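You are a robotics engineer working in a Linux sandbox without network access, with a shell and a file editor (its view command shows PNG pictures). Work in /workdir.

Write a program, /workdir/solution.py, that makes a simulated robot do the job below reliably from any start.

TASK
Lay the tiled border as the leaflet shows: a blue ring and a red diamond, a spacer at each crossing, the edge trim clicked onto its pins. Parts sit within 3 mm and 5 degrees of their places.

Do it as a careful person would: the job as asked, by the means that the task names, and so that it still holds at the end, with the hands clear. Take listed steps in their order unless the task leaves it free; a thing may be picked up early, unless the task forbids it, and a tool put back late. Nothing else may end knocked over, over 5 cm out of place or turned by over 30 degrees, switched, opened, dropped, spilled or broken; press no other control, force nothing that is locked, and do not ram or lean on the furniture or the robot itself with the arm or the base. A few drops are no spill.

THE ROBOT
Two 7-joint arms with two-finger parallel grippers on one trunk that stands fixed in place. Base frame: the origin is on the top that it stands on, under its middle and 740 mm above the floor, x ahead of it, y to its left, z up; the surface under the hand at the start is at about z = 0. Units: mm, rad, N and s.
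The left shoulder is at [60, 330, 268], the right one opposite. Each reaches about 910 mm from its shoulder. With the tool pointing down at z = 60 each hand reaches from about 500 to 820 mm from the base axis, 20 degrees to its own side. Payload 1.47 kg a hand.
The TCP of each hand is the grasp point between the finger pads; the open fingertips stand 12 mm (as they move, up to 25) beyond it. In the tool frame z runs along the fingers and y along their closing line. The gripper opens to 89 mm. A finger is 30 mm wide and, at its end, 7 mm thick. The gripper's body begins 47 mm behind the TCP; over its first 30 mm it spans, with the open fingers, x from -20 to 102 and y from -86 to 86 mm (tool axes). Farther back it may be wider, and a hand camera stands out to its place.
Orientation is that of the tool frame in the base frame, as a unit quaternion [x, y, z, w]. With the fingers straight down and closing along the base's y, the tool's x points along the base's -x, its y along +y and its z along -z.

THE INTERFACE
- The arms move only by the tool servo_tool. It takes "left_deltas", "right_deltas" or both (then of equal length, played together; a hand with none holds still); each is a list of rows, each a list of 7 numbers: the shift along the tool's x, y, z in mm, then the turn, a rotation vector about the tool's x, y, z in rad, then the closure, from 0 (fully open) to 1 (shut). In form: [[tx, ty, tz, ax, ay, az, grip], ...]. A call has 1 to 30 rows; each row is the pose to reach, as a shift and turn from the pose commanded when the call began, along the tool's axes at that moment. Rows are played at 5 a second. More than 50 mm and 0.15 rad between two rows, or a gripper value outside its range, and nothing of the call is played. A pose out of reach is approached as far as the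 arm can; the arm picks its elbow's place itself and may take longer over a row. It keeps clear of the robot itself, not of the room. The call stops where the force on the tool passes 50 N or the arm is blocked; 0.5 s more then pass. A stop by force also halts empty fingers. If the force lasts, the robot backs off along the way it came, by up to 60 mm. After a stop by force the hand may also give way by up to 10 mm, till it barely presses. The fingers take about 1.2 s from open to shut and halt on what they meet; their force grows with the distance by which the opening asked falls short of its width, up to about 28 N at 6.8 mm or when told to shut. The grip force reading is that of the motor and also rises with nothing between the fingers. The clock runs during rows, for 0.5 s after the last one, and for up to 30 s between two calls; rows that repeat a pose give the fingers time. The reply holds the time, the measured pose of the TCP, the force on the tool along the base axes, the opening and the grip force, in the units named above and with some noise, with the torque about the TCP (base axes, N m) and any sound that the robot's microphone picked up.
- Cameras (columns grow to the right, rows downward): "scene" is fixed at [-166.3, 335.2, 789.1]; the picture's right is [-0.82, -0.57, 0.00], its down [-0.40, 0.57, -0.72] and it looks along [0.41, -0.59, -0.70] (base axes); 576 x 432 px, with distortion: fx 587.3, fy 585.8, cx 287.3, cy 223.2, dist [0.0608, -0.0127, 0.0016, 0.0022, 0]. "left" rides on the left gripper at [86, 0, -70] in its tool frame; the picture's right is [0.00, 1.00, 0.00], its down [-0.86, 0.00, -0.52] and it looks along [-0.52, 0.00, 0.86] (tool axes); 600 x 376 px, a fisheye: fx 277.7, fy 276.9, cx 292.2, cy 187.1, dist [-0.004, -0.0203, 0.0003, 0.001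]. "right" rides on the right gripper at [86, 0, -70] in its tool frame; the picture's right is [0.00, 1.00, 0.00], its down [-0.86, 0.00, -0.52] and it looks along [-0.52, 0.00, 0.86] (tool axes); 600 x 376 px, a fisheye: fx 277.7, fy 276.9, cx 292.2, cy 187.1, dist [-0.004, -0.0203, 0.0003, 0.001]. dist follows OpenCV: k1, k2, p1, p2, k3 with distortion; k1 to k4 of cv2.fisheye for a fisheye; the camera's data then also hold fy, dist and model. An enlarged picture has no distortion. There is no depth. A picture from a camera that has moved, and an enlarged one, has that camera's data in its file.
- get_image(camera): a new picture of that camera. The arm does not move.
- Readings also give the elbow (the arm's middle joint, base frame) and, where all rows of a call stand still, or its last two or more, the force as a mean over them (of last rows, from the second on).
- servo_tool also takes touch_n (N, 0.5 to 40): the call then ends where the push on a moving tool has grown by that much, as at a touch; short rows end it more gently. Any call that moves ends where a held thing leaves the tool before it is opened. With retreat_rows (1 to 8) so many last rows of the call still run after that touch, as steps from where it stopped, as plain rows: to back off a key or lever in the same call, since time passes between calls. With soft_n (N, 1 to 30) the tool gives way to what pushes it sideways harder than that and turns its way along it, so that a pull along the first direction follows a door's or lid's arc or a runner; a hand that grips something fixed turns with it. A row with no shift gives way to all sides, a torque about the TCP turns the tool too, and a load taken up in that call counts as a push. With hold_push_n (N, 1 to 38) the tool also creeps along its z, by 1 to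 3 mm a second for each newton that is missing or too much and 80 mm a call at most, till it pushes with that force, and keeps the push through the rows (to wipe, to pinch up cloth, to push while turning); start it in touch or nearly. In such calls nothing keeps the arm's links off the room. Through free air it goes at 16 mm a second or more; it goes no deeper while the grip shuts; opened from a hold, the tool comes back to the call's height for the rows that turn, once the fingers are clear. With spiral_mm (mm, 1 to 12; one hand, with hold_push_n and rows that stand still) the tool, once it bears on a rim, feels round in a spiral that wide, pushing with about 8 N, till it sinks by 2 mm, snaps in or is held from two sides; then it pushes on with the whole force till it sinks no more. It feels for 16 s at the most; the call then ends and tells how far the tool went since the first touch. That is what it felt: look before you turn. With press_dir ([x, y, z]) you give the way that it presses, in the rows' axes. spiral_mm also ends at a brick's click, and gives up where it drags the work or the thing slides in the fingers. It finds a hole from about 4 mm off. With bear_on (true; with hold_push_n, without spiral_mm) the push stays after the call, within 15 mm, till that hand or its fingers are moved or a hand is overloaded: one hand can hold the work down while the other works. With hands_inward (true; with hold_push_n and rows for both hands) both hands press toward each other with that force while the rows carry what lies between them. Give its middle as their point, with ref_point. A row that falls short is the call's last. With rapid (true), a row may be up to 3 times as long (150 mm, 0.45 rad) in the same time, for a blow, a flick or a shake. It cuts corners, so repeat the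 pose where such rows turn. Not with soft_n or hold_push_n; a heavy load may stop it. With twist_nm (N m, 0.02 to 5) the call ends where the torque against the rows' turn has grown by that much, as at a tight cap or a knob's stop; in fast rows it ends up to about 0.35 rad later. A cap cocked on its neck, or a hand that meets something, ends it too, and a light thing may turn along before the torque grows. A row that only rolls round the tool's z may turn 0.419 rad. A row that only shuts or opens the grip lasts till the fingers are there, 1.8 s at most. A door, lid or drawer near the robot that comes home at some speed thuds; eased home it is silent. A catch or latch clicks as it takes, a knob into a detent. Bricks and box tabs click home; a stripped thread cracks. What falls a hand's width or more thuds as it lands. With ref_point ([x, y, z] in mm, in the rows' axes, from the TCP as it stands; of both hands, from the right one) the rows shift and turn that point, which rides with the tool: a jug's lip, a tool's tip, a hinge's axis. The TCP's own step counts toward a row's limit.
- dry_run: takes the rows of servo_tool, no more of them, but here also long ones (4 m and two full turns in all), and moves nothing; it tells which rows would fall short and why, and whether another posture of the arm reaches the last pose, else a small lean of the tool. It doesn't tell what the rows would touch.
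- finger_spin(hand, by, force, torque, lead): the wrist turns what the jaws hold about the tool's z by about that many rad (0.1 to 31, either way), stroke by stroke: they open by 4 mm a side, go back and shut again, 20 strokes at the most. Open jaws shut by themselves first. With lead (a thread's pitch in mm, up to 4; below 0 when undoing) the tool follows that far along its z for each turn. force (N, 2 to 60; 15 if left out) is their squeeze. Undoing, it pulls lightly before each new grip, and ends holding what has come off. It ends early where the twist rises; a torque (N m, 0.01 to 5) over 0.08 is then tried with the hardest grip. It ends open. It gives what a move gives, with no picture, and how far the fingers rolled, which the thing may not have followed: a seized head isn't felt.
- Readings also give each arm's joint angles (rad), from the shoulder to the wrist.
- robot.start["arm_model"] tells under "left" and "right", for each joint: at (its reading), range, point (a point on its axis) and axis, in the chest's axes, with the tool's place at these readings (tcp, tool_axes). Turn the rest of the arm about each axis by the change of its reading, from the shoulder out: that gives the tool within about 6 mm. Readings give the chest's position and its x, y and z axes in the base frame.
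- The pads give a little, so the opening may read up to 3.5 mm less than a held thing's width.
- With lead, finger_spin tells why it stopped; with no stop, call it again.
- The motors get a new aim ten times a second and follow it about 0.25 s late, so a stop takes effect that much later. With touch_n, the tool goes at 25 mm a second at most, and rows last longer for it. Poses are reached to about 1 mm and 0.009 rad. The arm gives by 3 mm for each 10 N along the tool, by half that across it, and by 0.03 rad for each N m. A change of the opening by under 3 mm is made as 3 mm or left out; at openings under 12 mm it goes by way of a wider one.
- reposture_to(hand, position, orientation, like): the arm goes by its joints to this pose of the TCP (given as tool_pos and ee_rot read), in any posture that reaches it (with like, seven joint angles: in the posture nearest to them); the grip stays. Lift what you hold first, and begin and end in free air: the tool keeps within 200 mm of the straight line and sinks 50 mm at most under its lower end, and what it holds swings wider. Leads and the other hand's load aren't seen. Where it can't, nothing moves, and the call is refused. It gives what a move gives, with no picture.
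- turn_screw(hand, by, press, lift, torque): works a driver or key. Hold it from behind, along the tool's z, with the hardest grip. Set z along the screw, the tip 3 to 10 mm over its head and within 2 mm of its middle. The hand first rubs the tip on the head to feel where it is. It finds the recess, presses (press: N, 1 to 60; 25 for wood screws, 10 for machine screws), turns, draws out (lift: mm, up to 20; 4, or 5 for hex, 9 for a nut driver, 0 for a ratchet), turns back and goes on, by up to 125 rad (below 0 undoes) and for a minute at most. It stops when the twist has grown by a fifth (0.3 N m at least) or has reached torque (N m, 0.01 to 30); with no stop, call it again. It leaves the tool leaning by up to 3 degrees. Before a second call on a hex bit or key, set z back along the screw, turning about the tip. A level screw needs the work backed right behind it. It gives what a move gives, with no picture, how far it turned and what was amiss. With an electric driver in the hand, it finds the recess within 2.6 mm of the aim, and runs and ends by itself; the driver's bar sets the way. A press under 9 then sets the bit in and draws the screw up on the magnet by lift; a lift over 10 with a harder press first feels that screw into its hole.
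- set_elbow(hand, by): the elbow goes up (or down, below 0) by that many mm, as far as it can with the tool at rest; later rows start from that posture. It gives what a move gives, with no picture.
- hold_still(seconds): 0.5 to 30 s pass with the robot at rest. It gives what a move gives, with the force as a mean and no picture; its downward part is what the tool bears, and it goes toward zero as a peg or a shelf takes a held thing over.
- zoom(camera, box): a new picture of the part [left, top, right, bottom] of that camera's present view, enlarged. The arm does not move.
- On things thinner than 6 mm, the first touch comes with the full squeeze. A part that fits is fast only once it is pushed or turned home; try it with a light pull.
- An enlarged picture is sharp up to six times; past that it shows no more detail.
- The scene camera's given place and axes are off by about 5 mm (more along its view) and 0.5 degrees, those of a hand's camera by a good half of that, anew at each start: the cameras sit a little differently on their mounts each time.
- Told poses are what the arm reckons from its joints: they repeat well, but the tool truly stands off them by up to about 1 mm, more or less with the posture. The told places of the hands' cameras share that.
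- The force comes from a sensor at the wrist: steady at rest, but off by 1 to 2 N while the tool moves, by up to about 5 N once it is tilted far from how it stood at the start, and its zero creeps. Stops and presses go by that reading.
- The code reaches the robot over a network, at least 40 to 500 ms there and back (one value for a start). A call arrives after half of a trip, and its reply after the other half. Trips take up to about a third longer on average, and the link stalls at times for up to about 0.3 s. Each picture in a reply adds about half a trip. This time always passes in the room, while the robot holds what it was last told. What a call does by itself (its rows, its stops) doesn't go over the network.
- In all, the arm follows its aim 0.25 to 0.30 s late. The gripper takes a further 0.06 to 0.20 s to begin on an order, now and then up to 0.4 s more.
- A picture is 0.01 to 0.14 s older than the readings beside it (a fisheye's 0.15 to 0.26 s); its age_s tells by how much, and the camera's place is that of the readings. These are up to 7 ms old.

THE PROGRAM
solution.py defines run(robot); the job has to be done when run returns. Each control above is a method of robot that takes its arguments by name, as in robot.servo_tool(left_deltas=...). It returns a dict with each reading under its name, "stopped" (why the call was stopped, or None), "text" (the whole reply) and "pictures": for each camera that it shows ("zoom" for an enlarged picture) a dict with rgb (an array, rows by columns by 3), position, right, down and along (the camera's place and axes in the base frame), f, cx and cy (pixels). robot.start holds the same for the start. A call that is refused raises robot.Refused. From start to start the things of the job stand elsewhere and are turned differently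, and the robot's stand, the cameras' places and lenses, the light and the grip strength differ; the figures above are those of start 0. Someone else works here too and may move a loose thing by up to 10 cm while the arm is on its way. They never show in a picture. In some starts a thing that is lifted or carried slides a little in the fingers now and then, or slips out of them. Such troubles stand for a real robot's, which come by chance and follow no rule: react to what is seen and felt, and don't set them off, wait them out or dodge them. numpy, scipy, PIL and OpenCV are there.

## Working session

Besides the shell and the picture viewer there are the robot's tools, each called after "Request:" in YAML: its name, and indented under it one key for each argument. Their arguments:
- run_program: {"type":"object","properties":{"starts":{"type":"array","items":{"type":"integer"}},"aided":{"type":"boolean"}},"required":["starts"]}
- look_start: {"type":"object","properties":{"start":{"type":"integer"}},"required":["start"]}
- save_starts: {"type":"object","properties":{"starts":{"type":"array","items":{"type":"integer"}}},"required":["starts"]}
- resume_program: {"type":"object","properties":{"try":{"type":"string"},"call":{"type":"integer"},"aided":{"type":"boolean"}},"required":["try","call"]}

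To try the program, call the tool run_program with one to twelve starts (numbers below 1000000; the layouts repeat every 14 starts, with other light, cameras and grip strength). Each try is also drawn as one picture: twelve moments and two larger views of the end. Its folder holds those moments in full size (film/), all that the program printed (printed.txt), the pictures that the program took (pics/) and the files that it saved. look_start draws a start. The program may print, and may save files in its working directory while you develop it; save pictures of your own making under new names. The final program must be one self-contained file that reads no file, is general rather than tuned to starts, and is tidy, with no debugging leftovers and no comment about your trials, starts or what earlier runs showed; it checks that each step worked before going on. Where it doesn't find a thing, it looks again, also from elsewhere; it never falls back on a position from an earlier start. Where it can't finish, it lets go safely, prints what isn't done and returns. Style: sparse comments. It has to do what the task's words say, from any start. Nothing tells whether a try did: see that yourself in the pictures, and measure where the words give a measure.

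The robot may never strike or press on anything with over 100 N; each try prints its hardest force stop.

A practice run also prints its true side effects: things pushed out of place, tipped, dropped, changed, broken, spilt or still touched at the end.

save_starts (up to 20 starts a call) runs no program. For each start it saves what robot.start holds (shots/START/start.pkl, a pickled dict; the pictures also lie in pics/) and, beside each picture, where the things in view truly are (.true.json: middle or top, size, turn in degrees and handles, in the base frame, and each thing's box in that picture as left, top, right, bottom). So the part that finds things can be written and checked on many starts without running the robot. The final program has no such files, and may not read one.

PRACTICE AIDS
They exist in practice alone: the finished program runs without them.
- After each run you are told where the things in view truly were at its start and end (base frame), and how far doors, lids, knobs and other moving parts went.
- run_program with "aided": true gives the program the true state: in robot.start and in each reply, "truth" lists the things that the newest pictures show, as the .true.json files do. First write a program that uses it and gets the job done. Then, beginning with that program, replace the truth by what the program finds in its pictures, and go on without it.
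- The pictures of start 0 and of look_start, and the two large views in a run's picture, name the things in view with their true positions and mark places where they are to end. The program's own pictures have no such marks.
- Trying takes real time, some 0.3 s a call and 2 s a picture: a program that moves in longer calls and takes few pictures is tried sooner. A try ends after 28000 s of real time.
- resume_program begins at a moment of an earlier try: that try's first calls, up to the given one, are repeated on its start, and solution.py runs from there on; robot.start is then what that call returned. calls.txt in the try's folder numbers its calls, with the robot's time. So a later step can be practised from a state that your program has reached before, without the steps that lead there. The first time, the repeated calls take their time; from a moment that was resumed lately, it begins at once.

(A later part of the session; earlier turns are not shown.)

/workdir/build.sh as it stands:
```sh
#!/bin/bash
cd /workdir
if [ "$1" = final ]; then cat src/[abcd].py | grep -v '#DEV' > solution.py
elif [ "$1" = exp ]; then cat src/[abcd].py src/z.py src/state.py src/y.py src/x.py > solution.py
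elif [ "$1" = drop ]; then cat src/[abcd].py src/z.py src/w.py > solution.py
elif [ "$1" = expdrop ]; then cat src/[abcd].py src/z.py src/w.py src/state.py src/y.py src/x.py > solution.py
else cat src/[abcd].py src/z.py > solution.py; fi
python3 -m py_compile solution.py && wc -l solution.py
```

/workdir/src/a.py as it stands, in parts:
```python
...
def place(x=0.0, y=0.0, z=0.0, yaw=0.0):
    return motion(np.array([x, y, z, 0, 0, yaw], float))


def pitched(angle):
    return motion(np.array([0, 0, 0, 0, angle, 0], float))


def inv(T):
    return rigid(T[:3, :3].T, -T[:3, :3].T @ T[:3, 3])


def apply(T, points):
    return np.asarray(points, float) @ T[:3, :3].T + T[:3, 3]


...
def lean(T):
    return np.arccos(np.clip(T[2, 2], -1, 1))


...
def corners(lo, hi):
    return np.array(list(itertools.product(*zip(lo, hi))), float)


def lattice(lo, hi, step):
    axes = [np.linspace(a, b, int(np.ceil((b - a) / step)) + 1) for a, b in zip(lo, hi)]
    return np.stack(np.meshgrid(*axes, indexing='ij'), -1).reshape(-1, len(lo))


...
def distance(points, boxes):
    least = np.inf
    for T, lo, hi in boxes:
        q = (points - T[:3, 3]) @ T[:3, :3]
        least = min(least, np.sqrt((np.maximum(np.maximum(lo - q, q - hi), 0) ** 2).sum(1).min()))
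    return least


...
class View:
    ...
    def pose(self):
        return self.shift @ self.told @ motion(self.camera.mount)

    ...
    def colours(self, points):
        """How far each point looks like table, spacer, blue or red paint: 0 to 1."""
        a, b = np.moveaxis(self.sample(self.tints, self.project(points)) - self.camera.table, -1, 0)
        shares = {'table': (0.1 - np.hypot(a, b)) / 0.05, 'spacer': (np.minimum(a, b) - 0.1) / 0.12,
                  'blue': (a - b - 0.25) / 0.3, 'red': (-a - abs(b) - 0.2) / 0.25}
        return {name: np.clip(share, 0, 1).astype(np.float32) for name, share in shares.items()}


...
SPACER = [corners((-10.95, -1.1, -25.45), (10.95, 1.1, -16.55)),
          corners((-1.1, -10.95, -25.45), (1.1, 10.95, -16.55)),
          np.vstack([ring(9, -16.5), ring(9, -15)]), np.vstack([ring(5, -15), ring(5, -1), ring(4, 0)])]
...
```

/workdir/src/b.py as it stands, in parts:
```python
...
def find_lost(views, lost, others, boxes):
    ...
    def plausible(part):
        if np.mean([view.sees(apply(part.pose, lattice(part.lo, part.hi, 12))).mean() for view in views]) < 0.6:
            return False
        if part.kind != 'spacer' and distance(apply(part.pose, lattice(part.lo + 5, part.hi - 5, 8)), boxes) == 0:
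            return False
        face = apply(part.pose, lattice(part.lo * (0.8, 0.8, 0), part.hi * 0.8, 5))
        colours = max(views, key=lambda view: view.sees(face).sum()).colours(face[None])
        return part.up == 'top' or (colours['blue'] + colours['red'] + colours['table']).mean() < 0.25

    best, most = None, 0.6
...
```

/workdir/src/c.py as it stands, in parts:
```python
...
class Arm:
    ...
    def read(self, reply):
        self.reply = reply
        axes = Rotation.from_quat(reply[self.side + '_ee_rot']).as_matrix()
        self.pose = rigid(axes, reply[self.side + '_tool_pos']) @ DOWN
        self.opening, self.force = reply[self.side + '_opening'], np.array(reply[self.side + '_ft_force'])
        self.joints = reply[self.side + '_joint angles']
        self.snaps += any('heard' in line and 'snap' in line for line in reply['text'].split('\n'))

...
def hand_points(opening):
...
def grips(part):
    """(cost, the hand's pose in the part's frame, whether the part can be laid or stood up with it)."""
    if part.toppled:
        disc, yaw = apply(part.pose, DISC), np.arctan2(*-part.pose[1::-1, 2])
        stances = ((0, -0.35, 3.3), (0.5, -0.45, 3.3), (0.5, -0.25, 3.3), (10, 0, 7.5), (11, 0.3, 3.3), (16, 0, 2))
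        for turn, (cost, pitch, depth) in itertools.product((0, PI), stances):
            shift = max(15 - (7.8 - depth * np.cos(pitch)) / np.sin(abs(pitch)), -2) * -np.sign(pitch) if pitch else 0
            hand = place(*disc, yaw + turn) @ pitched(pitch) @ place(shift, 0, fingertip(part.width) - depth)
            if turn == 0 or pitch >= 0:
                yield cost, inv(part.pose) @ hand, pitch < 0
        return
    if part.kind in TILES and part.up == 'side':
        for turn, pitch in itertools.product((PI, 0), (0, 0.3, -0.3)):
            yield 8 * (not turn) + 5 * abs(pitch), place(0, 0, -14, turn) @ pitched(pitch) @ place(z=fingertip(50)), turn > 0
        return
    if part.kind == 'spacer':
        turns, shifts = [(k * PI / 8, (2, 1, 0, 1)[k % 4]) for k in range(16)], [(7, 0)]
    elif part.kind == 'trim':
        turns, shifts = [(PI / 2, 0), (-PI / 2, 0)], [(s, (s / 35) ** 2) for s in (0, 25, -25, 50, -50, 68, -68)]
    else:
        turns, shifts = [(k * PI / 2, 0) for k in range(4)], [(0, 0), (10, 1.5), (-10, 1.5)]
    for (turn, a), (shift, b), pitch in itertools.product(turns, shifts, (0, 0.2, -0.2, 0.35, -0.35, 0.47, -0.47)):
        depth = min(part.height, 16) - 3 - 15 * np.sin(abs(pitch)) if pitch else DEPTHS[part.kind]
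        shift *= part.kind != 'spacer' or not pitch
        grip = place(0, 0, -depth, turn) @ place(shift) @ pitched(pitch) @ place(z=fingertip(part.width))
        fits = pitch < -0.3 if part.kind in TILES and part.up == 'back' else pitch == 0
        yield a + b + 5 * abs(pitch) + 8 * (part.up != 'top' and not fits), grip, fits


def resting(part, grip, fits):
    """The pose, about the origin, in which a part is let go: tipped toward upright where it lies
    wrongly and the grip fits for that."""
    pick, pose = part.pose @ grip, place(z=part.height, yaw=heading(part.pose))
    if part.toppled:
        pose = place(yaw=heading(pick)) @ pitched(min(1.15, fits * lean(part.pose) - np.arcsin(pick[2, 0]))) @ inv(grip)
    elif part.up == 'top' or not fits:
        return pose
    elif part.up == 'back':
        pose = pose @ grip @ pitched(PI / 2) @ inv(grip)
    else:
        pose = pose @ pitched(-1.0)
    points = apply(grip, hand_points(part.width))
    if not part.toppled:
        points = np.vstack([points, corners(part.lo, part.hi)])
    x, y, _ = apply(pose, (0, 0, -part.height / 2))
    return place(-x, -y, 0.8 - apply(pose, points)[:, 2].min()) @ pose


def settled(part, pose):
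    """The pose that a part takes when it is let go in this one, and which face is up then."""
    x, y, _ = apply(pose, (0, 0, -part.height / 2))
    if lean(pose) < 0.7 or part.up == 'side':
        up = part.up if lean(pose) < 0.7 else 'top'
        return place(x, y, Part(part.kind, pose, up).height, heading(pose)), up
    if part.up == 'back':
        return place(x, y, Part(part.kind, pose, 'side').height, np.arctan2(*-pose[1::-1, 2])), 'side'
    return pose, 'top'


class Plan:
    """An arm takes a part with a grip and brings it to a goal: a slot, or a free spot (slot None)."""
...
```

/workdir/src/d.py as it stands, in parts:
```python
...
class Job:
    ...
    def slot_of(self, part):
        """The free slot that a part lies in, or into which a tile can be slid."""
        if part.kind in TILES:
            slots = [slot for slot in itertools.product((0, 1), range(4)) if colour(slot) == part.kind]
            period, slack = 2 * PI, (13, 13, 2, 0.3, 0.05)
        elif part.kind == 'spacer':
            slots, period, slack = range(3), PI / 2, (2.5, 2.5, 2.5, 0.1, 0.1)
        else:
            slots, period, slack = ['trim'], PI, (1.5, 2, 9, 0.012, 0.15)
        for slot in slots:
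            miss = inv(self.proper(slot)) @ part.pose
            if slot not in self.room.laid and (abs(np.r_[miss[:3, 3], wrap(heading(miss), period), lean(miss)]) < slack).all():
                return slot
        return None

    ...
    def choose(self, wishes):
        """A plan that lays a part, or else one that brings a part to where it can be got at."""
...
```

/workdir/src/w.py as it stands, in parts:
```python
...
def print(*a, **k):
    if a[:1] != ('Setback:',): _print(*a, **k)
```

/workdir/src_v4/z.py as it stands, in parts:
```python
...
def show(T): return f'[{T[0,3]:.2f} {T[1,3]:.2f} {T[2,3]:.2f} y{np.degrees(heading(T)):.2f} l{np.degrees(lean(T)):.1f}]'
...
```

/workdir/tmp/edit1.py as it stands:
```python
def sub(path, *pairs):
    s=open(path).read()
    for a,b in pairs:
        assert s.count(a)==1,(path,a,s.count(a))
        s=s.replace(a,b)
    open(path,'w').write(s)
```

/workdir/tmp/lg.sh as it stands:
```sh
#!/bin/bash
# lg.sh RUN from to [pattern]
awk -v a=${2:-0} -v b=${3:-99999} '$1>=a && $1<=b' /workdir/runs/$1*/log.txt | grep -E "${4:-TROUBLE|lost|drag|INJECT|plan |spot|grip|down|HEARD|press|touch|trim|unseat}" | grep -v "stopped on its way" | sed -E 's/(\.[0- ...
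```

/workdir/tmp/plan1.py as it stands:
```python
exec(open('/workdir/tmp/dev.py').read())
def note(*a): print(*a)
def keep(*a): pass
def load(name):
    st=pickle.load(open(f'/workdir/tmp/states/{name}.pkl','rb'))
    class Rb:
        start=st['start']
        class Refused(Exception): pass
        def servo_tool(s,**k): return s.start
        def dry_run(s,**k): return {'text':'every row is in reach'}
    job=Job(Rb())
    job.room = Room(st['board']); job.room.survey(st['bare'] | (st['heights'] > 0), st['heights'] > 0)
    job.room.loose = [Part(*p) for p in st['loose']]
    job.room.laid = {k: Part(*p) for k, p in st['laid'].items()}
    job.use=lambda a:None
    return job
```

```bash
cd /workdir && python3 - <<'E'
exec(open('tmp/edit1.py').read())
sub('src/b.py',("""        if part.kind != 'spacer' and distance(apply(part.pose, lattice(part.lo + 5, part.hi - 5, 8)), boxes) == 0:
            return False
        face""","""        if part.up == 'top':
            return True
        face"""),
("""        return part.up == 'top' or (colours['blue'] + colours['red'] + colours['table']).mean() < 0.25
""","""        return ((colours['blue'] + colours['red'] + colours['table']).mean() < 0.25
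                and distance(apply(part.pose, lattice(part.lo + 5, part.hi - 5, 8)), boxes) > 0)
"""))
sub('src/c.py',("yield cost, inv(part.pose) @ hand, pitch < 0","yield cost, inv(part.pose) @ hand, turn == 0 and (pitch < 0 or lean(part.pose) + pitch < 1.5)"),
("""    points = apply(grip, hand_points(part.width))
    if not part.toppled:
        points = np.vstack([points, corners(part.lo, part.hi)])
""","""    points = np.vstack([apply(grip, hand_points(part.width)), *(SPACER if part.toppled else [corners(part.lo, part.hi)])])
"""),
("""    return pose, 'top'


class Plan""","""    return place(x, y, 9, np.arctan2(*pose[1::-1, 2])) @ pitched(1.85) @ place(z=15.8), 'top'


class Plan"""))
E
tmp/lg.sh 037_start61 600 735 | head -30; cat > tmp/p1.py <<'E'
exec(open('/workdir/tmp/plan1.py').read())
for name in ('037_start56_478','037_start57_415'):
  job=load(name); room=job.room
  p=job.choose([]); print(p.arm.side,show(p.pick),show(p.goal),show(p.goal@p.grip))
E
python3 tmp/p1.py
```

```text
602 grip 9.7 27.8
612 down 12.0 of 11.2 slits [3.5 3.1]
617 plan right spacer [156.9 0.6 25.5 y42.3 l0.0] pick [149.9 0.9 40.9 y177.3 l0.0] -> 1 [304.8 -229.5 44.5 y-0.0 l0.0]
620 spot spacer [156.7 1.1 25.5 y41.7 l0.0] 0.9 moved 0.6
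625 grip 9.7 28.5
635 down 3.8 of 11.3 slits [2.8 3.0]
640 down 13.3 of 11.6 slits [2.8 3.0]
645 plan right spacer [245.9 -464.9 25.5 y-19.9 l0.0] pick [252.3 -461.9 40.9 y25.0 l0.0] -> 2 [304.9 -176.3 44.5 y89.9 l0.0]
648 spot spacer [246.3 -464.1 25.5 y-19.0 l0.0] 0.8 moved 0.9
652 grip 9.7 27.7
659 down 13.8 of 12.9 slits [3.0 2.9]
665 plan right trim [180.1 -257.4 16.0 y-5.2 l0.0] pick [186.4 -189.7 35.6 y-95.2 l0.0] -> trim [245.2 -229.7 34.4 y-0.0 l0.0]
668 spot trim [178.3 -258.9 15.2 y-5.0 l0.0] 0.8 moved 2.4
672 grip 14.1 27.8
683 down, left 2.9 [246.7 -162.5 55.2 y-90.1 l0.3] [-0.7 -0.2 2.2]
689 INJECT trim [245.7 -232.7 49.4 y1.4 l0.5]
703 lost trim top 16 None 0.6
703 lost trim side 40 [245.7 -240.5 30.8 y0.1 l1.0] 0.6
703 TROUBLE a part is out of reach 
724 drag trim [245.7 -240.5 30.8 y0.1 l1.0] [-24. 0. 0.]
726 TROUBLE a part had to be drawn clear 
right [285.39 -231.28 57.34 yaw -171.37 lean 0.00] [420.00 -176.19 28.92 yaw 7.16 lean 0.00] [403.28 -178.73 28.94 yaw -171.37 lean 46.90]
right [304.00 -281.49 54.89 yaw 90.26 lean 0.00] [300.01 -474.62 30.61 yaw -88.45 lean 14.48] [299.90 -449.53 24.77 yaw 90.26 lean 65.89]
```

```bash
cd /workdir && python3 tmp/state.py 037_start56 478 037_start57 415 037_start61 690 2>&1 | tail -3; ./build.sh exp
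```

```text
037_start56 478 t 833.6 laid 8 loose ['spacer', 'trim', 'spacer', 'spacer'] carrying None lost None
037_start57 415 t 690.0 laid 8 loose ['spacer', 'spacer', 'trim', 'spacer'] carrying None lost None
037_start61 690 t 974.2 laid 11 loose [] carrying trim lost None
2022 solution.py
```

Request:
resume_program:
  try: "037_start56"
  call: 478

```text
start 56: the program ran to its end; ended at 1027 s after 113 calls; force stops 0; side effects: none; picture: runs/038_start56/film.png
truly, at the start (base frame, mm): blue cement tile middle [381.0, -54.0, 8.0], turned -10.0 degrees; blue cement tile middle [215.0, -500.0, 8.0], turned -68.0 degrees; blue cement tile middle [271.0, 63.0, 8.0], turned 74.0 degrees; blue cement tile middle [194.0, -414.0, 8.0], turned -179.0 degrees; red cement tile middle [402.0, -422.0, 8.0], turned 85.0 degrees; red cement tile middle [289.0, -38.0, 8.0], turned 157.0 degrees; red cement tile middle [285.0, -420.0, 8.0], turned -2.0 degrees; red cement tile middle [383.0, 71.0, 8.0], turned -107.0 degrees; green cross spacer middle [143.0, -113.0, 13.0], turned -90.0 degrees; green cross spacer middle [117.0, -57.0, 13.0], turned -96.0 degrees; green cross spacer middle [215.0, -47.0, 13.0], turned -63.0 degrees; front edge trim middle [189.0, -198.0, 8.0], turned -94.0 degrees; leaflet middle [562.0, -228.0, 133.0], turned -92.0 degrees; chrome cover dome middle [275.0, 190.0, 12.0], turned -90.0 degrees; red handwheel middle [360.0, 230.0, 11.0], turned -90.0 degrees
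truly, at the end (base frame, mm): blue cement tile middle [332.0, -150.0, 20.0], turned -180.0 degrees; blue cement tile middle [278.0, -150.0, 20.0], turned -90.0 degrees; blue cement tile middle [332.0, -203.0, 20.0], turned 90.0 degrees; blue cement tile middle [277.0, -203.0, 20.0], turned 0.0 degrees; red cement tile middle [278.0, -257.0, 20.0], turned -90.0 degrees; red cement tile middle [332.0, -310.0, 20.0], turned 90.0 degrees; red cement tile middle [332.0, -257.0, 20.0], turned 180.0 degrees; red cement tile middle [278.0, -309.0, 20.0], turned 0.0 degrees; green cross spacer middle [421.0, -176.0, 13.0], turned -83.0 degrees; green cross spacer middle [305.0, -230.0, 32.0], turned 0.0 degrees; green cross spacer middle [305.0, -283.0, 32.0], turned -90.0 degrees; front edge trim middle [189.0, -198.0, 8.0], turned -94.0 degrees; red handwheel middle [360.0, 230.0, 11.0], turned -90.0 degrees; chrome cover dome middle [275.0, 190.0, 12.0], turned -90.0 degrees; blue index button middle [270.0, 275.0, 7.0], turned -90.0 degrees; brass bonnet middle [190.0, 205.0, 29.0], turned -90.0 degrees
['1 spacers', 'the trim', 'the last check']
```

Request:
resume_program:
  try: "037_start57"
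  call: 415

```text
start 57: the program ran to its end; ended at 1145 s after 281 calls; force stops 0; side effects: none; picture: runs/039_start57/film.png
truly, at the start (base frame, mm): blue cement tile middle [373.0, -44.0, 8.0], turned 1.0 degrees; blue cement tile middle [370.0, -543.0, 8.0], turned -89.0 degrees; blue cement tile middle [288.0, 73.0, 8.0], turned 82.0 degrees; blue cement tile middle [219.0, -443.0, 8.0], turned -177.0 degrees; red cement tile middle [373.0, -466.0, 8.0], turned 86.0 degrees; red cement tile middle [266.0, -6.0, 8.0], turned 176.0 degrees; red cement tile middle [294.0, -430.0, 8.0], turned 1.0 degrees; red cement tile middle [385.0, 53.0, 8.0], turned -94.0 degrees; green cross spacer middle [202.0, -70.0, 13.0], turned -54.0 degrees; green cross spacer middle [107.0, -22.0, 13.0], turned -75.0 degrees; green cross spacer middle [143.0, 91.0, 13.0], turned -64.0 degrees; front edge trim middle [196.0, -228.0, 8.0], turned -90.0 degrees; leaflet middle [533.0, -273.0, 133.0], turned -91.0 degrees; chrome cover dome middle [275.0, 190.0, 12.0], turned -90.0 degrees; red handwheel middle [360.0, 230.0, 11.0], turned -90.0 degrees; brass bonnet middle [190.0, 205.0, 29.0], turned -90.0 degrees
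truly, at the end (base frame, mm): blue cement tile middle [279.0, -203.0, 20.0], turned 0.0 degrees; blue cement tile middle [332.0, -203.0, 20.0], turned 90.0 degrees; blue cement tile middle [332.0, -150.0, 20.0], turned 180.0 degrees; blue cement tile middle [279.0, -150.0, 20.0], turned -90.0 degrees; red cement tile middle [279.0, -256.0, 20.0], turned -90.0 degrees; red cement tile middle [332.0, -309.0, 20.0], turned 90.0 degrees; red cement tile middle [278.0, -309.0, 20.0], turned 0.0 degrees; red cement tile middle [332.0, -256.0, 20.0], turned -180.0 degrees; green cross spacer middle [306.0, -283.0, 32.0], turned -90.0 degrees; green cross spacer middle [306.0, -230.0, 32.0], turned 0.0 degrees; green cross spacer middle [151.0, 45.0, 13.0], turned -21.0 degrees; front edge trim middle [196.0, -228.0, 8.0], turned -90.0 degrees; red handwheel middle [360.0, 230.0, 11.0], turned -90.0 degrees; chrome cover dome middle [275.0, 190.0, 12.0], turned -90.0 degrees; blue index button middle [270.0, 275.0, 7.0], turned -90.0 degrees; brass bonnet middle [190.0, 205.0, 29.0], turned -90.0 degrees
Setback: something lay on the spot
Setback: the right arm was stopped on its way
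Setback: the right arm was stopped on its way
['1 spacers', 'the trim', 'the last check']
```

Request:
resume_program:
  try: "037_start61"
  call: 690

```text
start 61: the program ran to its end; ended at 1107 s after 79 calls; force stops 0; side effects: none; picture: runs/040_start61/film.png
truly, at the start (base frame, mm): blue cement tile middle [379.0, -25.0, 8.0], turned -8.0 degrees; blue cement tile middle [227.0, -496.0, 8.0], turned -103.0 degrees; blue cement tile middle [289.0, 92.0, 8.0], turned 70.0 degrees; blue cement tile middle [176.0, -417.0, 8.0], turned 164.0 degrees; red cement tile middle [380.0, -421.0, 8.0], turned 88.0 degrees; red cement tile middle [278.0, -26.0, 8.0], turned 164.0 degrees; red cement tile middle [282.0, -409.0, 8.0], turned -14.0 degrees; red cement tile middle [396.0, 49.0, 8.0], turned -91.0 degrees; green cross spacer middle [192.0, -96.0, 13.0], turned -101.0 degrees; green cross spacer middle [137.0, -52.0, 13.0], turned -69.0 degrees; green cross spacer middle [109.0, 23.0, 13.0], turned -92.0 degrees; front edge trim middle [180.0, -258.0, 8.0], turned -95.0 degrees; leaflet middle [560.0, -195.0, 133.0], turned -93.0 degrees; red handwheel middle [360.0, 230.0, 11.0], turned -90.0 degrees; chrome cover dome middle [275.0, 190.0, 12.0], turned -90.0 degrees
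truly, at the end (base frame, mm): blue cement tile middle [279.0, -150.0, 20.0], turned -90.0 degrees; blue cement tile middle [332.0, -150.0, 20.0], turned -180.0 degrees; blue cement tile middle [332.0, -203.0, 20.0], turned 90.0 degrees; blue cement tile middle [279.0, -203.0, 20.0], turned 0.0 degrees; red cement tile middle [279.0, -257.0, 20.0], turned -90.0 degrees; red cement tile middle [332.0, -310.0, 20.0], turned 90.0 degrees; red cement tile middle [279.0, -310.0, 20.0], turned 1.0 degrees; red cement tile middle [332.0, -257.0, 20.0], turned 180.0 degrees; green cross spacer middle [305.0, -283.0, 32.0], turned -91.0 degrees; green cross spacer middle [306.0, -176.0, 32.0], turned 91.0 degrees; green cross spacer middle [306.0, -230.0, 32.0], turned -179.0 degrees; front edge trim middle [246.0, -230.0, 20.0], turned -90.0 degrees; red handwheel middle [360.0, 230.0, 11.0], turned -90.0 degrees; chrome cover dome middle [275.0, 190.0, 12.0], turned -90.0 degrees; blue index button middle [270.0, 275.0, 7.0], turned -90.0 degrees; brass bonnet middle [190.0, 205.0, 29.0], turned -90.0 degrees
Setback: a part is out of reach
Setback: a part had to be drawn clear
[]
```

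```bash
cd /workdir && tmp/lg.sh 039 0 220 "TROUBLE|lost|drag|plan .*None|spot|grip|cut" | head -30; echo; tmp/lg.sh 040 0 100
```

```text
 2 plan right spacer [304.0 -297.0 34.3 y-88.4 l80.4] pick [304.0 -281.4 54.8 y90.2 l0.0] -> None [300.0 -474.6 30.6 y-88.4 l14.5]
 6 spot spacer [304.3 -296.6 34.3 y-86.7 l78.5] 0.8 moved 0.5
 9 plan right spacer [304.3 -296.6 34.3 y-86.7 l78.5] pick [304.4 -281.1 54.3 y89.6 l0.0] -> None [299.9 -474.2 30.7 y-86.7 l12.6]
 12 spot spacer [304.2 -296.2 34.3 y-86.6 l78.3] 0.8 moved 0.4
 16 grip 22.0 27.7
 20 TROUBLE something lay on the spot 
 30 lost spacer top 128 [305.3 -402.6 5.2 y132.6 l106.7] 0.9
 32 plan right spacer [305.3 -402.6 4.0 y132.6 l106.7] pick [306.3 -411.4 29.5 y-83.7 l20.1] -> None [299.5 -407.8 31.7 y132.6 l20.8]
 36 spot spacer [305.2 -403.6 4.0 y131.3 l105.7] 0.9 moved 0.9
 40 grip 17.2 28.3
 57 lost spacer top 192 [299.0 -417.5 25.5 y-38.1 l1.1] 0.9
139 spot spacer [143.0 91.2 25.5 y26.3 l0.0] 1.0 moved 3.2
145 spot spacer [142.2 91.2 25.5 y26.5 l0.0] 0.9 moved 0.8
149 grip 9.6 27.1
151 cut right [227.1 18.5 76.1 y155.4 l0.2] aim [299.5 -278.2 72.9 y135.1 l0.0] [0.2, -0.2, -0.3] stopped in row 4 (right hand): the held thing left t
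160 lost spacer top 128 [112.9 89.1 5.0 y-141.6 l106.5] 0.9
162 plan right spacer [112.9 89.1 4.1 y-141.6 l106.5] pick [128.0 87.5 26.2 y-6.0 l0.0] -> None [139.3 65.9 5.3 y-164.6 l106.5]
165 spot spacer [113.6 88.8 4.1 y-144.2 l105.3] 0.9 moved 0.8
169 grip 17.2 27.7
182 lost spacer top 128 [138.8 65.5 3.8 y-161.6 l107.6] 0.9
184 plan right spacer [138.8 65.5 3.8 y-161.6 l107.6] pick [145.6 61.9 29.2 y-27.7 l14.3] -> None [144.8 62.7 28.0 y-161.6 l27.4]
188 spot spacer [139.7 65.1 3.8 y-163.3 l103.8] 1.0 moved 1.0
192 grip 17.2 27.9
194 cut right [169.0 50.7 61.0 y-26.7 l65.8] aim [168.1 50.4 58.5 y-27.7 l65.9] [-0.3, -1.6, -1.0] stopped in row 12 (right hand): the held thing left
203 lost spacer top 128 [115.2 24.6 4.5 y63.1 l108.6] 1.0
205 plan right spacer [115.2 24.6 3.5 y63.1 l108.6] pick [106.6 23.1 29.5 y-169.8 l20.1] -> None [149.1 64.8 31.6 y153.1 l22.7]
208 spot spacer [114.1 25.2 3.5 y65.4 l105.7] 0.9 moved 1.2
212 grip 17.6 27.2

 13 lost trim top 15 [245.4 -231.9 30.0 y-179.5 l1.0] 0.8
 13 TROUBLE a part is out of reach 
 35 drag trim [245.4 -231.9 30.0 y0.4 l1.0] [-24. 0. 0.]
 37 TROUBLE a part had to be drawn clear 
 50 lost trim top 16 [245.5 -229.3 29.0 y-179.9 l0.6] 0.7
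 62 trim [0.1 0.0 1.3 y0.0 l0.0] 0.9
 64 touch 2.1
 65 HEARD heard: snap
 65 press 18 [245.3 -231.7 52.3 y-90.1 l0.2] [-2. -3.7 19. ] heard: snap
 76 inspect trim [-0.0 -0.0 0.4 y0.0 l0.3] 0.9
```

```bash
cd /workdir && sed -i 's/(1.5, 2, 9, 0.012, 0.15)/(1.5, 3, 9, 0.014, 0.15)/' src/d.py && ./build.sh drop
```

```text
2019 solution.py
```

Request:
run_program:
  starts: [62,63,64,65,66,67,68,69]

```text
start 62: the program ran to its end; ended at 1351 s after 827 calls; force stops 0; side effects: none; picture: runs/041_start62/film.png
truly, at the start (base frame, mm): blue cement tile middle [384.0, -143.0, 8.0], turned -5.0 degrees; blue cement tile middle [404.0, -630.0, 8.0], turned -63.0 degrees; blue cement tile middle [307.0, -14.0, 8.0], turned 78.0 degrees; blue cement tile middle [100.0, -458.0, 8.0], turned -143.0 degrees; red cement tile middle [411.0, -524.0, 8.0], turned 91.0 degrees; red cement tile middle [285.0, -100.0, 8.0], turned -149.0 degrees; red cement tile middle [303.0, -532.0, 8.0], turned -37.0 degrees; red cement tile middle [424.0, -20.0, 8.0], turned -61.0 degrees; green cross spacer middle [219.0, -145.0, 13.0], turned -77.0 degrees; green cross spacer middle [184.0, -79.0, 13.0], turned -66.0 degrees; green cross spacer middle [153.0, -123.0, 13.0], turned -74.0 degrees; front edge trim middle [160.0, -284.0, 8.0], turned -98.0 degrees; leaflet middle [552.0, -287.0, 133.0], turned -89.0 degrees; chrome cover dome middle [275.0, 90.0, 12.0], turned -90.0 degrees; red handwheel middle [360.0, 130.0, 11.0], turned -90.0 degrees; brass bonnet middle [190.0, 105.0, 29.0], turned -90.0 degrees
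truly, at the end (base frame, mm): blue cement tile middle [332.0, -250.0, 20.0], turned -180.0 degrees; blue cement tile middle [278.0, -250.0, 20.0], turned -90.0 degrees; blue cement tile middle [332.0, -304.0, 20.0], turned 90.0 degrees; blue cement tile middle [278.0, -304.0, 20.0], turned 0.0 degrees; red cement tile middle [332.0, -357.0, 20.0], turned -180.0 degrees; red cement tile middle [332.0, -410.0, 20.0], turned 90.0 degrees; red cement tile middle [278.0, -410.0, 20.0], turned 0.0 degrees; red cement tile middle [278.0, -357.0, 20.0], turned -90.0 degrees; green cross spacer middle [306.0, -384.0, 32.0], turned -90.0 degrees; green cross spacer middle [305.0, -331.0, 32.0], turned 0.0 degrees; green cross spacer middle [304.0, -278.0, 32.0], turned -90.0 degrees; front edge trim middle [160.0, -284.0, 8.0], turned -98.0 degrees; blue index button middle [270.0, 175.0, 7.0], turned -90.0 degrees; red handwheel middle [360.0, 130.0, 11.0], turned -90.0 degrees; chrome cover dome middle [275.0, 90.0, 12.0], turned -90.0 degrees; brass jumper middle [175.0, 185.0, 15.0], turned -90.0 degrees
Not done: the trim, the last check

start 63: the program ran to its end; ended at 1331 s after 845 calls; force stops 0; side effects: none; picture: runs/041_start63/film.png
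truly, at the start (base frame, mm): blue cement tile middle [450.0, -77.0, 8.0], turned 10.0 degrees; blue cement tile middle [362.0, -569.0, 8.0], turned -61.0 degrees; blue cement tile middle [333.0, 17.0, 8.0], turned 120.0 degrees; blue cement tile middle [170.0, -449.0, 8.0], turned -176.0 degrees; red cement tile middle [449.0, -503.0, 8.0], turned 87.0 degrees; red cement tile middle [333.0, -100.0, 8.0], turned 170.0 degrees; red cement tile middle [264.0, -465.0, 8.0], turned -26.0 degrees; red cement tile middle [462.0, 26.0, 8.0], turned -101.0 degrees; green cross spacer middle [270.0, -102.0, 13.0], turned -68.0 degrees; green cross spacer middle [192.0, -56.0, 13.0], turned -75.0 degrees; green cross spacer middle [228.0, 22.0, 13.0], turned -79.0 degrees; front edge trim middle [209.0, -248.0, 8.0], turned -85.0 degrees; leaflet middle [602.0, -254.0, 133.0], turned -92.0 degrees; chrome cover dome middle [325.0, 140.0, 12.0], turned -90.0 degrees; red handwheel middle [410.0, 180.0, 11.0], turned -90.0 degrees; brass bonnet middle [240.0, 155.0, 29.0], turned -90.0 degrees
truly, at the end (base frame, mm): blue cement tile middle [382.0, -200.0, 20.0], turned 180.0 degrees; blue cement tile middle [382.0, -253.0, 20.0], turned 90.0 degrees; blue cement tile middle [328.0, -200.0, 20.0], turned -90.0 degrees; blue cement tile middle [329.0, -253.0, 20.0], turned 0.0 degrees; red cement tile middle [328.0, -306.0, 20.0], turned -91.0 degrees; red cement tile middle [382.0, -307.0, 20.0], turned 180.0 degrees; red cement tile middle [382.0, -360.0, 20.0], turned 90.0 degrees; red cement tile middle [328.0, -360.0, 20.0], turned 0.0 degrees; green cross spacer middle [356.0, -334.0, 32.0], turned -90.0 degrees; green cross spacer middle [356.0, -280.0, 32.0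], turned -180.0 degrees; green cross spacer middle [355.0, -226.0, 32.0], turned 90.0 degrees; front edge trim middle [296.0, -280.0, 20.0], turned -90.0 degrees; blue index button middle [320.0, 225.0, 7.0], turned -90.0 degrees; chrome cover dome middle [325.0, 140.0, 12.0], turned -90.0 degrees; brass bonnet middle [240.0, 155.0, 29.0], turned -90.0 degrees; red handwheel middle [410.0, 180.0, 11.0], turned -90.0 degrees
The border is laid.

start 64: the program ran to its end; ended at 1453 s after 893 calls; force stops 0; side effects: none; picture: runs/041_start64/film.png
truly, at the start (base frame, mm): blue cement tile middle [429.0, -91.0, 8.0], turned -1.0 degrees; blue cement tile middle [458.0, -573.0, 8.0], turned -101.0 degrees; blue cement tile middle [336.0, 17.0, 8.0], turned 87.0 degrees; blue cement tile middle [275.0, -525.0, 8.0], turned 173.0 degrees; red cement tile middle [457.0, -473.0, 8.0], turned 90.0 degrees; red cement tile middle [337.0, -54.0, 8.0], turned -174.0 degrees; red cement tile middle [386.0, -516.0, 8.0], turned 5.0 degrees; red cement tile middle [496.0, -13.0, 8.0], turned -51.0 degrees; green cross spacer middle [236.0, -147.0, 13.0], turned -72.0 degrees; green cross spacer middle [334.0, -112.0, 13.0], turned -52.0 degrees; green cross spacer middle [235.0, -102.0, 13.0], turned -66.0 degrees; front edge trim middle [216.0, -349.0, 8.0], turned -73.0 degrees; leaflet middle [606.0, -275.0, 133.0], turned -90.0 degrees; chrome cover dome middle [325.0, 140.0, 12.0], turned -90.0 degrees; red handwheel middle [410.0, 180.0, 11.0], turned -90.0 degrees; brass bonnet middle [240.0, 155.0, 29.0], turned -90.0 degrees
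truly, at the end (base frame, mm): blue cement tile middle [382.0, -254.0, 20.0], turned 90.0 degrees; blue cement tile middle [328.0, -201.0, 20.0], turned -90.0 degrees; blue cement tile middle [382.0, -200.0, 20.0], turned -180.0 degrees; blue cement tile middle [329.0, -254.0, 20.0], turned 0.0 degrees; red cement tile middle [328.0, -307.0, 20.0], turned -91.0 degrees; red cement tile middle [382.0, -307.0, 20.0], turned -180.0 degrees; red cement tile middle [382.0, -360.0, 20.0], turned 90.0 degrees; red cement tile middle [329.0, -360.0, 20.0], turned 0.0 degrees; green cross spacer middle [355.0, -333.0, 32.0], turned -90.0 degrees; green cross spacer middle [356.0, -227.0, 32.0], turned -90.0 degrees; green cross spacer middle [355.0, -280.0, 32.0], turned -90.0 degrees; front edge trim middle [296.0, -280.0, 20.0], turned -90.0 degrees; blue index button middle [320.0, 225.0, 7.0], turned -90.0 degrees; chrome cover dome middle [325.0, 140.0, 12.0], turned -90.0 degrees; brass bonnet middle [240.0, 155.0, 29.0], turned -90.0 degrees; red handwheel middle [410.0, 180.0, 11.0], turned -90.0 degrees
The border is laid.

start 65: the program ran to its end; ended at 1497 s after 1036 calls; force stops 0; side effects: none; picture: runs/041_start65/film.png
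truly, at the start (base frame, mm): blue cement tile middle [408.0, -39.0, 8.0], turned -5.0 degrees; blue cement tile middle [363.0, -514.0, 8.0], turned -117.0 degrees; blue cement tile middle [279.0, 34.0, 8.0], turned 80.0 degrees; blue cement tile middle [189.0, -448.0, 8.0], turned -146.0 degrees; red cement tile middle [396.0, -393.0, 8.0], turned 108.0 degrees; red cement tile middle [297.0, -51.0, 8.0], turned 179.0 degrees; red cement tile middle [275.0, -453.0, 8.0], turned 7.0 degrees; red cement tile middle [373.0, 101.0, 8.0], turned -86.0 degrees; green cross spacer middle [175.0, -38.0, 13.0], turned -73.0 degrees; green cross spacer middle [243.0, -36.0, 13.0], turned -95.0 degrees; green cross spacer middle [153.0, 54.0, 13.0], turned -42.0 degrees; front edge trim middle [155.0, -281.0, 8.0], turned -89.0 degrees; leaflet middle [555.0, -197.0, 133.0], turned -91.0 degrees; red handwheel middle [360.0, 230.0, 11.0], turned -90.0 degrees; chrome cover dome middle [275.0, 190.0, 12.0], turned -90.0 degrees; brass bonnet middle [190.0, 205.0, 29.0], turned -90.0 degrees
truly, at the end (base frame, mm): blue cement tile middle [332.0, -150.0, 20.0], turned -180.0 degrees; blue cement tile middle [278.0, -150.0, 20.0], turned -90.0 degrees; blue cement tile middle [332.0, -203.0, 20.0], turned 90.0 degrees; blue cement tile middle [279.0, -203.0, 20.0], turned 0.0 degrees; red cement tile middle [279.0, -256.0, 20.0], turned -90.0 degrees; red cement tile middle [332.0, -309.0, 20.0], turned 90.0 degrees; red cement tile middle [279.0, -310.0, 20.0], turned 1.0 degrees; red cement tile middle [332.0, -256.0, 20.0], turned 180.0 degrees; green cross spacer middle [305.0, -282.0, 32.0], turned -90.0 degrees; green cross spacer middle [305.0, -176.0, 32.0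], turned 90.0 degrees; green cross spacer middle [306.0, -230.0, 32.0], turned -90.0 degrees; front edge trim middle [246.0, -230.0, 20.0], turned -90.0 degrees; red handwheel middle [360.0, 230.0, 11.0], turned -90.0 degrees; chrome cover dome middle [275.0, 190.0, 12.0], turned -90.0 degrees; brass bonnet middle [190.0, 205.0, 29.0], turned -90.0 degrees; leaflet middle [564.0, 475.0, 133.0], turned -90.0 degrees
The border is laid.

start 66: the program ran to its end; ended at 1327 s after 886 calls; force stops 0; side effects: none; picture: runs/041_start66/film.png
truly, at the start (base frame, mm): blue cement tile middle [375.0, -52.0, 8.0], turned 2.0 degrees; blue cement tile middle [201.0, -517.0, 8.0], turned -61.0 degrees; blue cement tile middle [293.0, 92.0, 8.0], turned 80.0 degrees; blue cement tile middle [186.0, -441.0, 8.0], turned 176.0 degrees; red cement tile middle [396.0, -471.0, 8.0], turned 92.0 degrees; red cement tile middle [307.0, -12.0, 8.0], turned -174.0 degrees; red cement tile middle [299.0, -456.0, 8.0], turned 7.0 degrees; red cement tile middle [413.0, 47.0, 8.0], turned -79.0 degrees; green cross spacer middle [105.0, -121.0, 13.0], turned -59.0 degrees; green cross spacer middle [136.0, -17.0, 13.0], turned -113.0 degrees; green cross spacer middle [223.0, 14.0, 13.0], turned -59.0 degrees; front edge trim middle [157.0, -267.0, 8.0], turned -89.0 degrees; leaflet middle [545.0, -223.0, 133.0], turned -92.0 degrees; red handwheel middle [360.0, 230.0, 11.0], turned -90.0 degrees; chrome cover dome middle [275.0, 190.0, 12.0], turned -90.0 degrees; brass bonnet middle [190.0, 205.0, 29.0], turned -90.0 degrees
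truly, at the end (base frame, mm): blue cement tile middle [332.0, -150.0, 20.0], turned -180.0 degrees; blue cement tile middle [279.0, -150.0, 20.0], turned -90.0 degrees; blue cement tile middle [332.0, -203.0, 20.0], turned 90.0 degrees; blue cement tile middle [278.0, -203.0, 20.0], turned 0.0 degrees; red cement tile middle [279.0, -257.0, 20.0], turned -90.0 degrees; red cement tile middle [279.0, -310.0, 20.0], turned 0.0 degrees; red cement tile middle [332.0, -310.0, 20.0], turned 90.0 degrees; red cement tile middle [332.0, -257.0, 20.0], turned -180.0 degrees; green cross spacer middle [305.0, -176.0, 32.0], turned -91.0 degrees; green cross spacer middle [306.0, -283.0, 32.0], turned -90.0 degrees; green cross spacer middle [305.0, -229.0, 32.0], turned -89.0 degrees; front edge trim middle [246.0, -230.0, 20.0], turned -90.0 degrees; red handwheel middle [360.0, 230.0, 11.0], turned -90.0 degrees; chrome cover dome middle [275.0, 190.0, 12.0], turned -90.0 degrees; brass bonnet middle [190.0, 205.0, 29.0], turned -90.0 degrees; leaflet middle [564.0, 475.0, 133.0], turned -90.0 degrees
The border is laid.

start 67: the program ran to its end; ended at 2142 s after 1441 calls; force stops 0; side effects: none; picture: runs/041_start67/film.png
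truly, at the start (base frame, mm): blue cement tile middle [396.0, -33.0, 8.0], turned -20.0 degrees; blue cement tile middle [324.0, -539.0, 8.0], turned -101.0 degrees; blue cement tile middle [276.0, 85.0, 8.0], turned 90.0 degrees; blue cement tile middle [189.0, -425.0, 8.0], turned 158.0 degrees; red cement tile middle [399.0, -465.0, 8.0], turned 89.0 degrees; red cement tile middle [274.0, -11.0, 8.0], turned 161.0 degrees; red cement tile middle [269.0, -456.0, 8.0], turned -4.0 degrees; red cement tile middle [407.0, 65.0, 8.0], turned -99.0 degrees; green cross spacer middle [151.0, -71.0, 13.0], turned -106.0 degrees; green cross spacer middle [101.0, -38.0, 13.0], turned -49.0 degrees; green cross spacer middle [164.0, -1.0, 13.0], turned -72.0 degrees; front edge trim middle [170.0, -235.0, 8.0], turned -92.0 degrees; leaflet middle [571.0, -302.0, 133.0], turned -90.0 degrees; chrome cover dome middle [275.0, 190.0, 12.0], turned -90.0 degrees; red handwheel middle [360.0, 230.0, 11.0], turned -90.0 degrees
truly, at the end (base frame, mm): blue cement tile middle [332.0, -150.0, 20.0], turned -180.0 degrees; blue cement tile middle [332.0, -203.0, 20.0], turned 90.0 degrees; blue cement tile middle [280.0, -150.0, 20.0], turned -90.0 degrees; blue cement tile middle [280.0, -203.0, 20.0], turned 0.0 degrees; red cement tile middle [332.0, -310.0, 20.0], turned 90.0 degrees; red cement tile middle [332.0, -257.0, 20.0], turned 180.0 degrees; red cement tile middle [280.0, -256.0, 20.0], turned -90.0 degrees; red cement tile middle [279.0, -310.0, 20.0], turned 0.0 degrees; green cross spacer middle [306.0, -177.0, 32.0], turned 0.0 degrees; green cross spacer middle [306.0, -284.0, 32.0], turned -90.0 degrees; green cross spacer middle [306.0, -230.0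, 32.0], turned -90.0 degrees; front edge trim middle [246.0, -229.0, 20.0], turned -90.0 degrees; red handwheel middle [360.0, 230.0, 11.0], turned -90.0 degrees; chrome cover dome middle [275.0, 190.0, 12.0], turned -90.0 degrees
Not done: the trim, the last check

start 68: the program ran to its end; ended at 1917 s after 1393 calls; force stops 0; side effects: none; picture: runs/041_start68/film.png
truly, at the start (base frame, mm): blue cement tile middle [390.0, -140.0, 8.0], turned 5.0 degrees; blue cement tile middle [191.0, -633.0, 8.0], turned -123.0 degrees; blue cement tile middle [272.0, -13.0, 8.0], turned 101.0 degrees; blue cement tile middle [173.0, -526.0, 8.0], turned 168.0 degrees; red cement tile middle [397.0, -497.0, 8.0], turned 102.0 degrees; red cement tile middle [317.0, -93.0, 8.0], turned -166.0 degrees; red cement tile middle [294.0, -522.0, 8.0], turned -10.0 degrees; red cement tile middle [410.0, -35.0, 8.0], turned -112.0 degrees; green cross spacer middle [88.0, -229.0, 13.0], turned -86.0 degrees; green cross spacer middle [211.0, -171.0, 13.0], turned -66.0 degrees; green cross spacer middle [255.0, -76.0, 13.0], turned -85.0 degrees; front edge trim middle [156.0, -315.0, 8.0], turned -82.0 degrees; red handwheel middle [360.0, 130.0, 11.0], turned -90.0 degrees; chrome cover dome middle [275.0, 90.0, 12.0], turned -90.0 degrees; leaflet middle [555.0, -344.0, 133.0], turned -85.0 degrees; blue index button middle [270.0, 175.0, 7.0], turned -90.0 degrees
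truly, at the end (base frame, mm): blue cement tile middle [278.0, -303.0, 20.0], turned 0.0 degrees; blue cement tile middle [278.0, -250.0, 20.0], turned -90.0 degrees; blue cement tile middle [332.0, -303.0, 20.0], turned 90.0 degrees; blue cement tile middle [332.0, -250.0, 20.0], turned -180.0 degrees; red cement tile middle [279.0, -410.0, 20.0], turned 0.0 degrees; red cement tile middle [332.0, -410.0, 20.0], turned 90.0 degrees; red cement tile middle [332.0, -357.0, 20.0], turned -180.0 degrees; red cement tile middle [278.0, -357.0, 20.0], turned -90.0 degrees; green cross spacer middle [306.0, -276.0, 32.0], turned -90.0 degrees; green cross spacer middle [306.0, -383.0, 32.0], turned -90.0 degrees; green cross spacer middle [305.0, -330.0, 32.0], turned 1.0 degrees; front edge trim middle [246.0, -330.0, 20.0], turned -90.0 degrees; blue index button middle [270.0, 175.0, 7.0], turned -90.0 degrees; red handwheel middle [360.0, 130.0, 11.0], turned -90.0 degrees; chrome cover dome middle [275.0, 90.0, 12.0], turned -90.0 degrees; brass jumper middle [175.0, 185.0, 15.0], turned -90.0 degrees
The border is laid.

start 69: the program ran to its end; ended at 907 s after 577 calls; force stops 0; side effects: none; picture: runs/041_start69/film.png
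truly, at the start (base frame, mm): blue cement tile middle [423.0, -94.0, 8.0], turned -1.0 degrees; blue cement tile middle [262.0, -581.0, 8.0], turned -88.0 degrees; blue cement tile middle [327.0, 23.0, 8.0], turned 82.0 degrees; blue cement tile middle [195.0, -476.0, 8.0], turned -170.0 degrees; red cement tile middle [436.0, -477.0, 8.0], turned 99.0 degrees; red cement tile middle [344.0, -82.0, 8.0], turned -162.0 degrees; red cement tile middle [346.0, -509.0, 8.0], turned 16.0 degrees; red cement tile middle [472.0, 17.0, 8.0], turned -107.0 degrees; green cross spacer middle [208.0, -119.0, 13.0], turned -70.0 degrees; green cross spacer middle [206.0, -40.0, 13.0], turned -75.0 degrees; green cross spacer middle [154.0, -11.0, 13.0], turned -41.0 degrees; front edge trim middle [179.0, -264.0, 8.0], turned -91.0 degrees; chrome cover dome middle [325.0, 140.0, 12.0], turned -90.0 degrees; red handwheel middle [410.0, 180.0, 11.0], turned -90.0 degrees; leaflet middle [600.0, -250.0, 133.0], turned -96.0 degrees; brass bonnet middle [240.0, 155.0, 29.0], turned -90.0 degrees
truly, at the end (base frame, mm): blue cement tile middle [329.0, -200.0, 20.0], turned -90.0 degrees; blue cement tile middle [382.0, -200.0, 20.0], turned -180.0 degrees; blue cement tile middle [382.0, -253.0, 20.0], turned 90.0 degrees; blue cement tile middle [329.0, -253.0, 20.0], turned 0.0 degrees; red cement tile middle [328.0, -307.0, 20.0], turned -90.0 degrees; red cement tile middle [382.0, -360.0, 20.0], turned 90.0 degrees; red cement tile middle [328.0, -360.0, 20.0], turned 0.0 degrees; red cement tile middle [382.0, -307.0, 20.0], turned -180.0 degrees; green cross spacer middle [356.0, -279.0, 32.0], turned -91.0 degrees; green cross spacer middle [355.0, -227.0, 32.0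], turned -89.0 degrees; green cross spacer middle [356.0, -333.0, 32.0], turned -91.0 degrees; front edge trim middle [296.0, -280.0, 20.0], turned -90.0 degrees; blue index button middle [320.0, 225.0, 7.0], turned -90.0 degrees; chrome cover dome middle [325.0, 140.0, 12.0], turned -90.0 degrees; brass bonnet middle [240.0, 155.0, 29.0], turned -90.0 degrees; red handwheel middle [410.0, 180.0, 11.0], turned -90.0 degrees
The border is laid.
```

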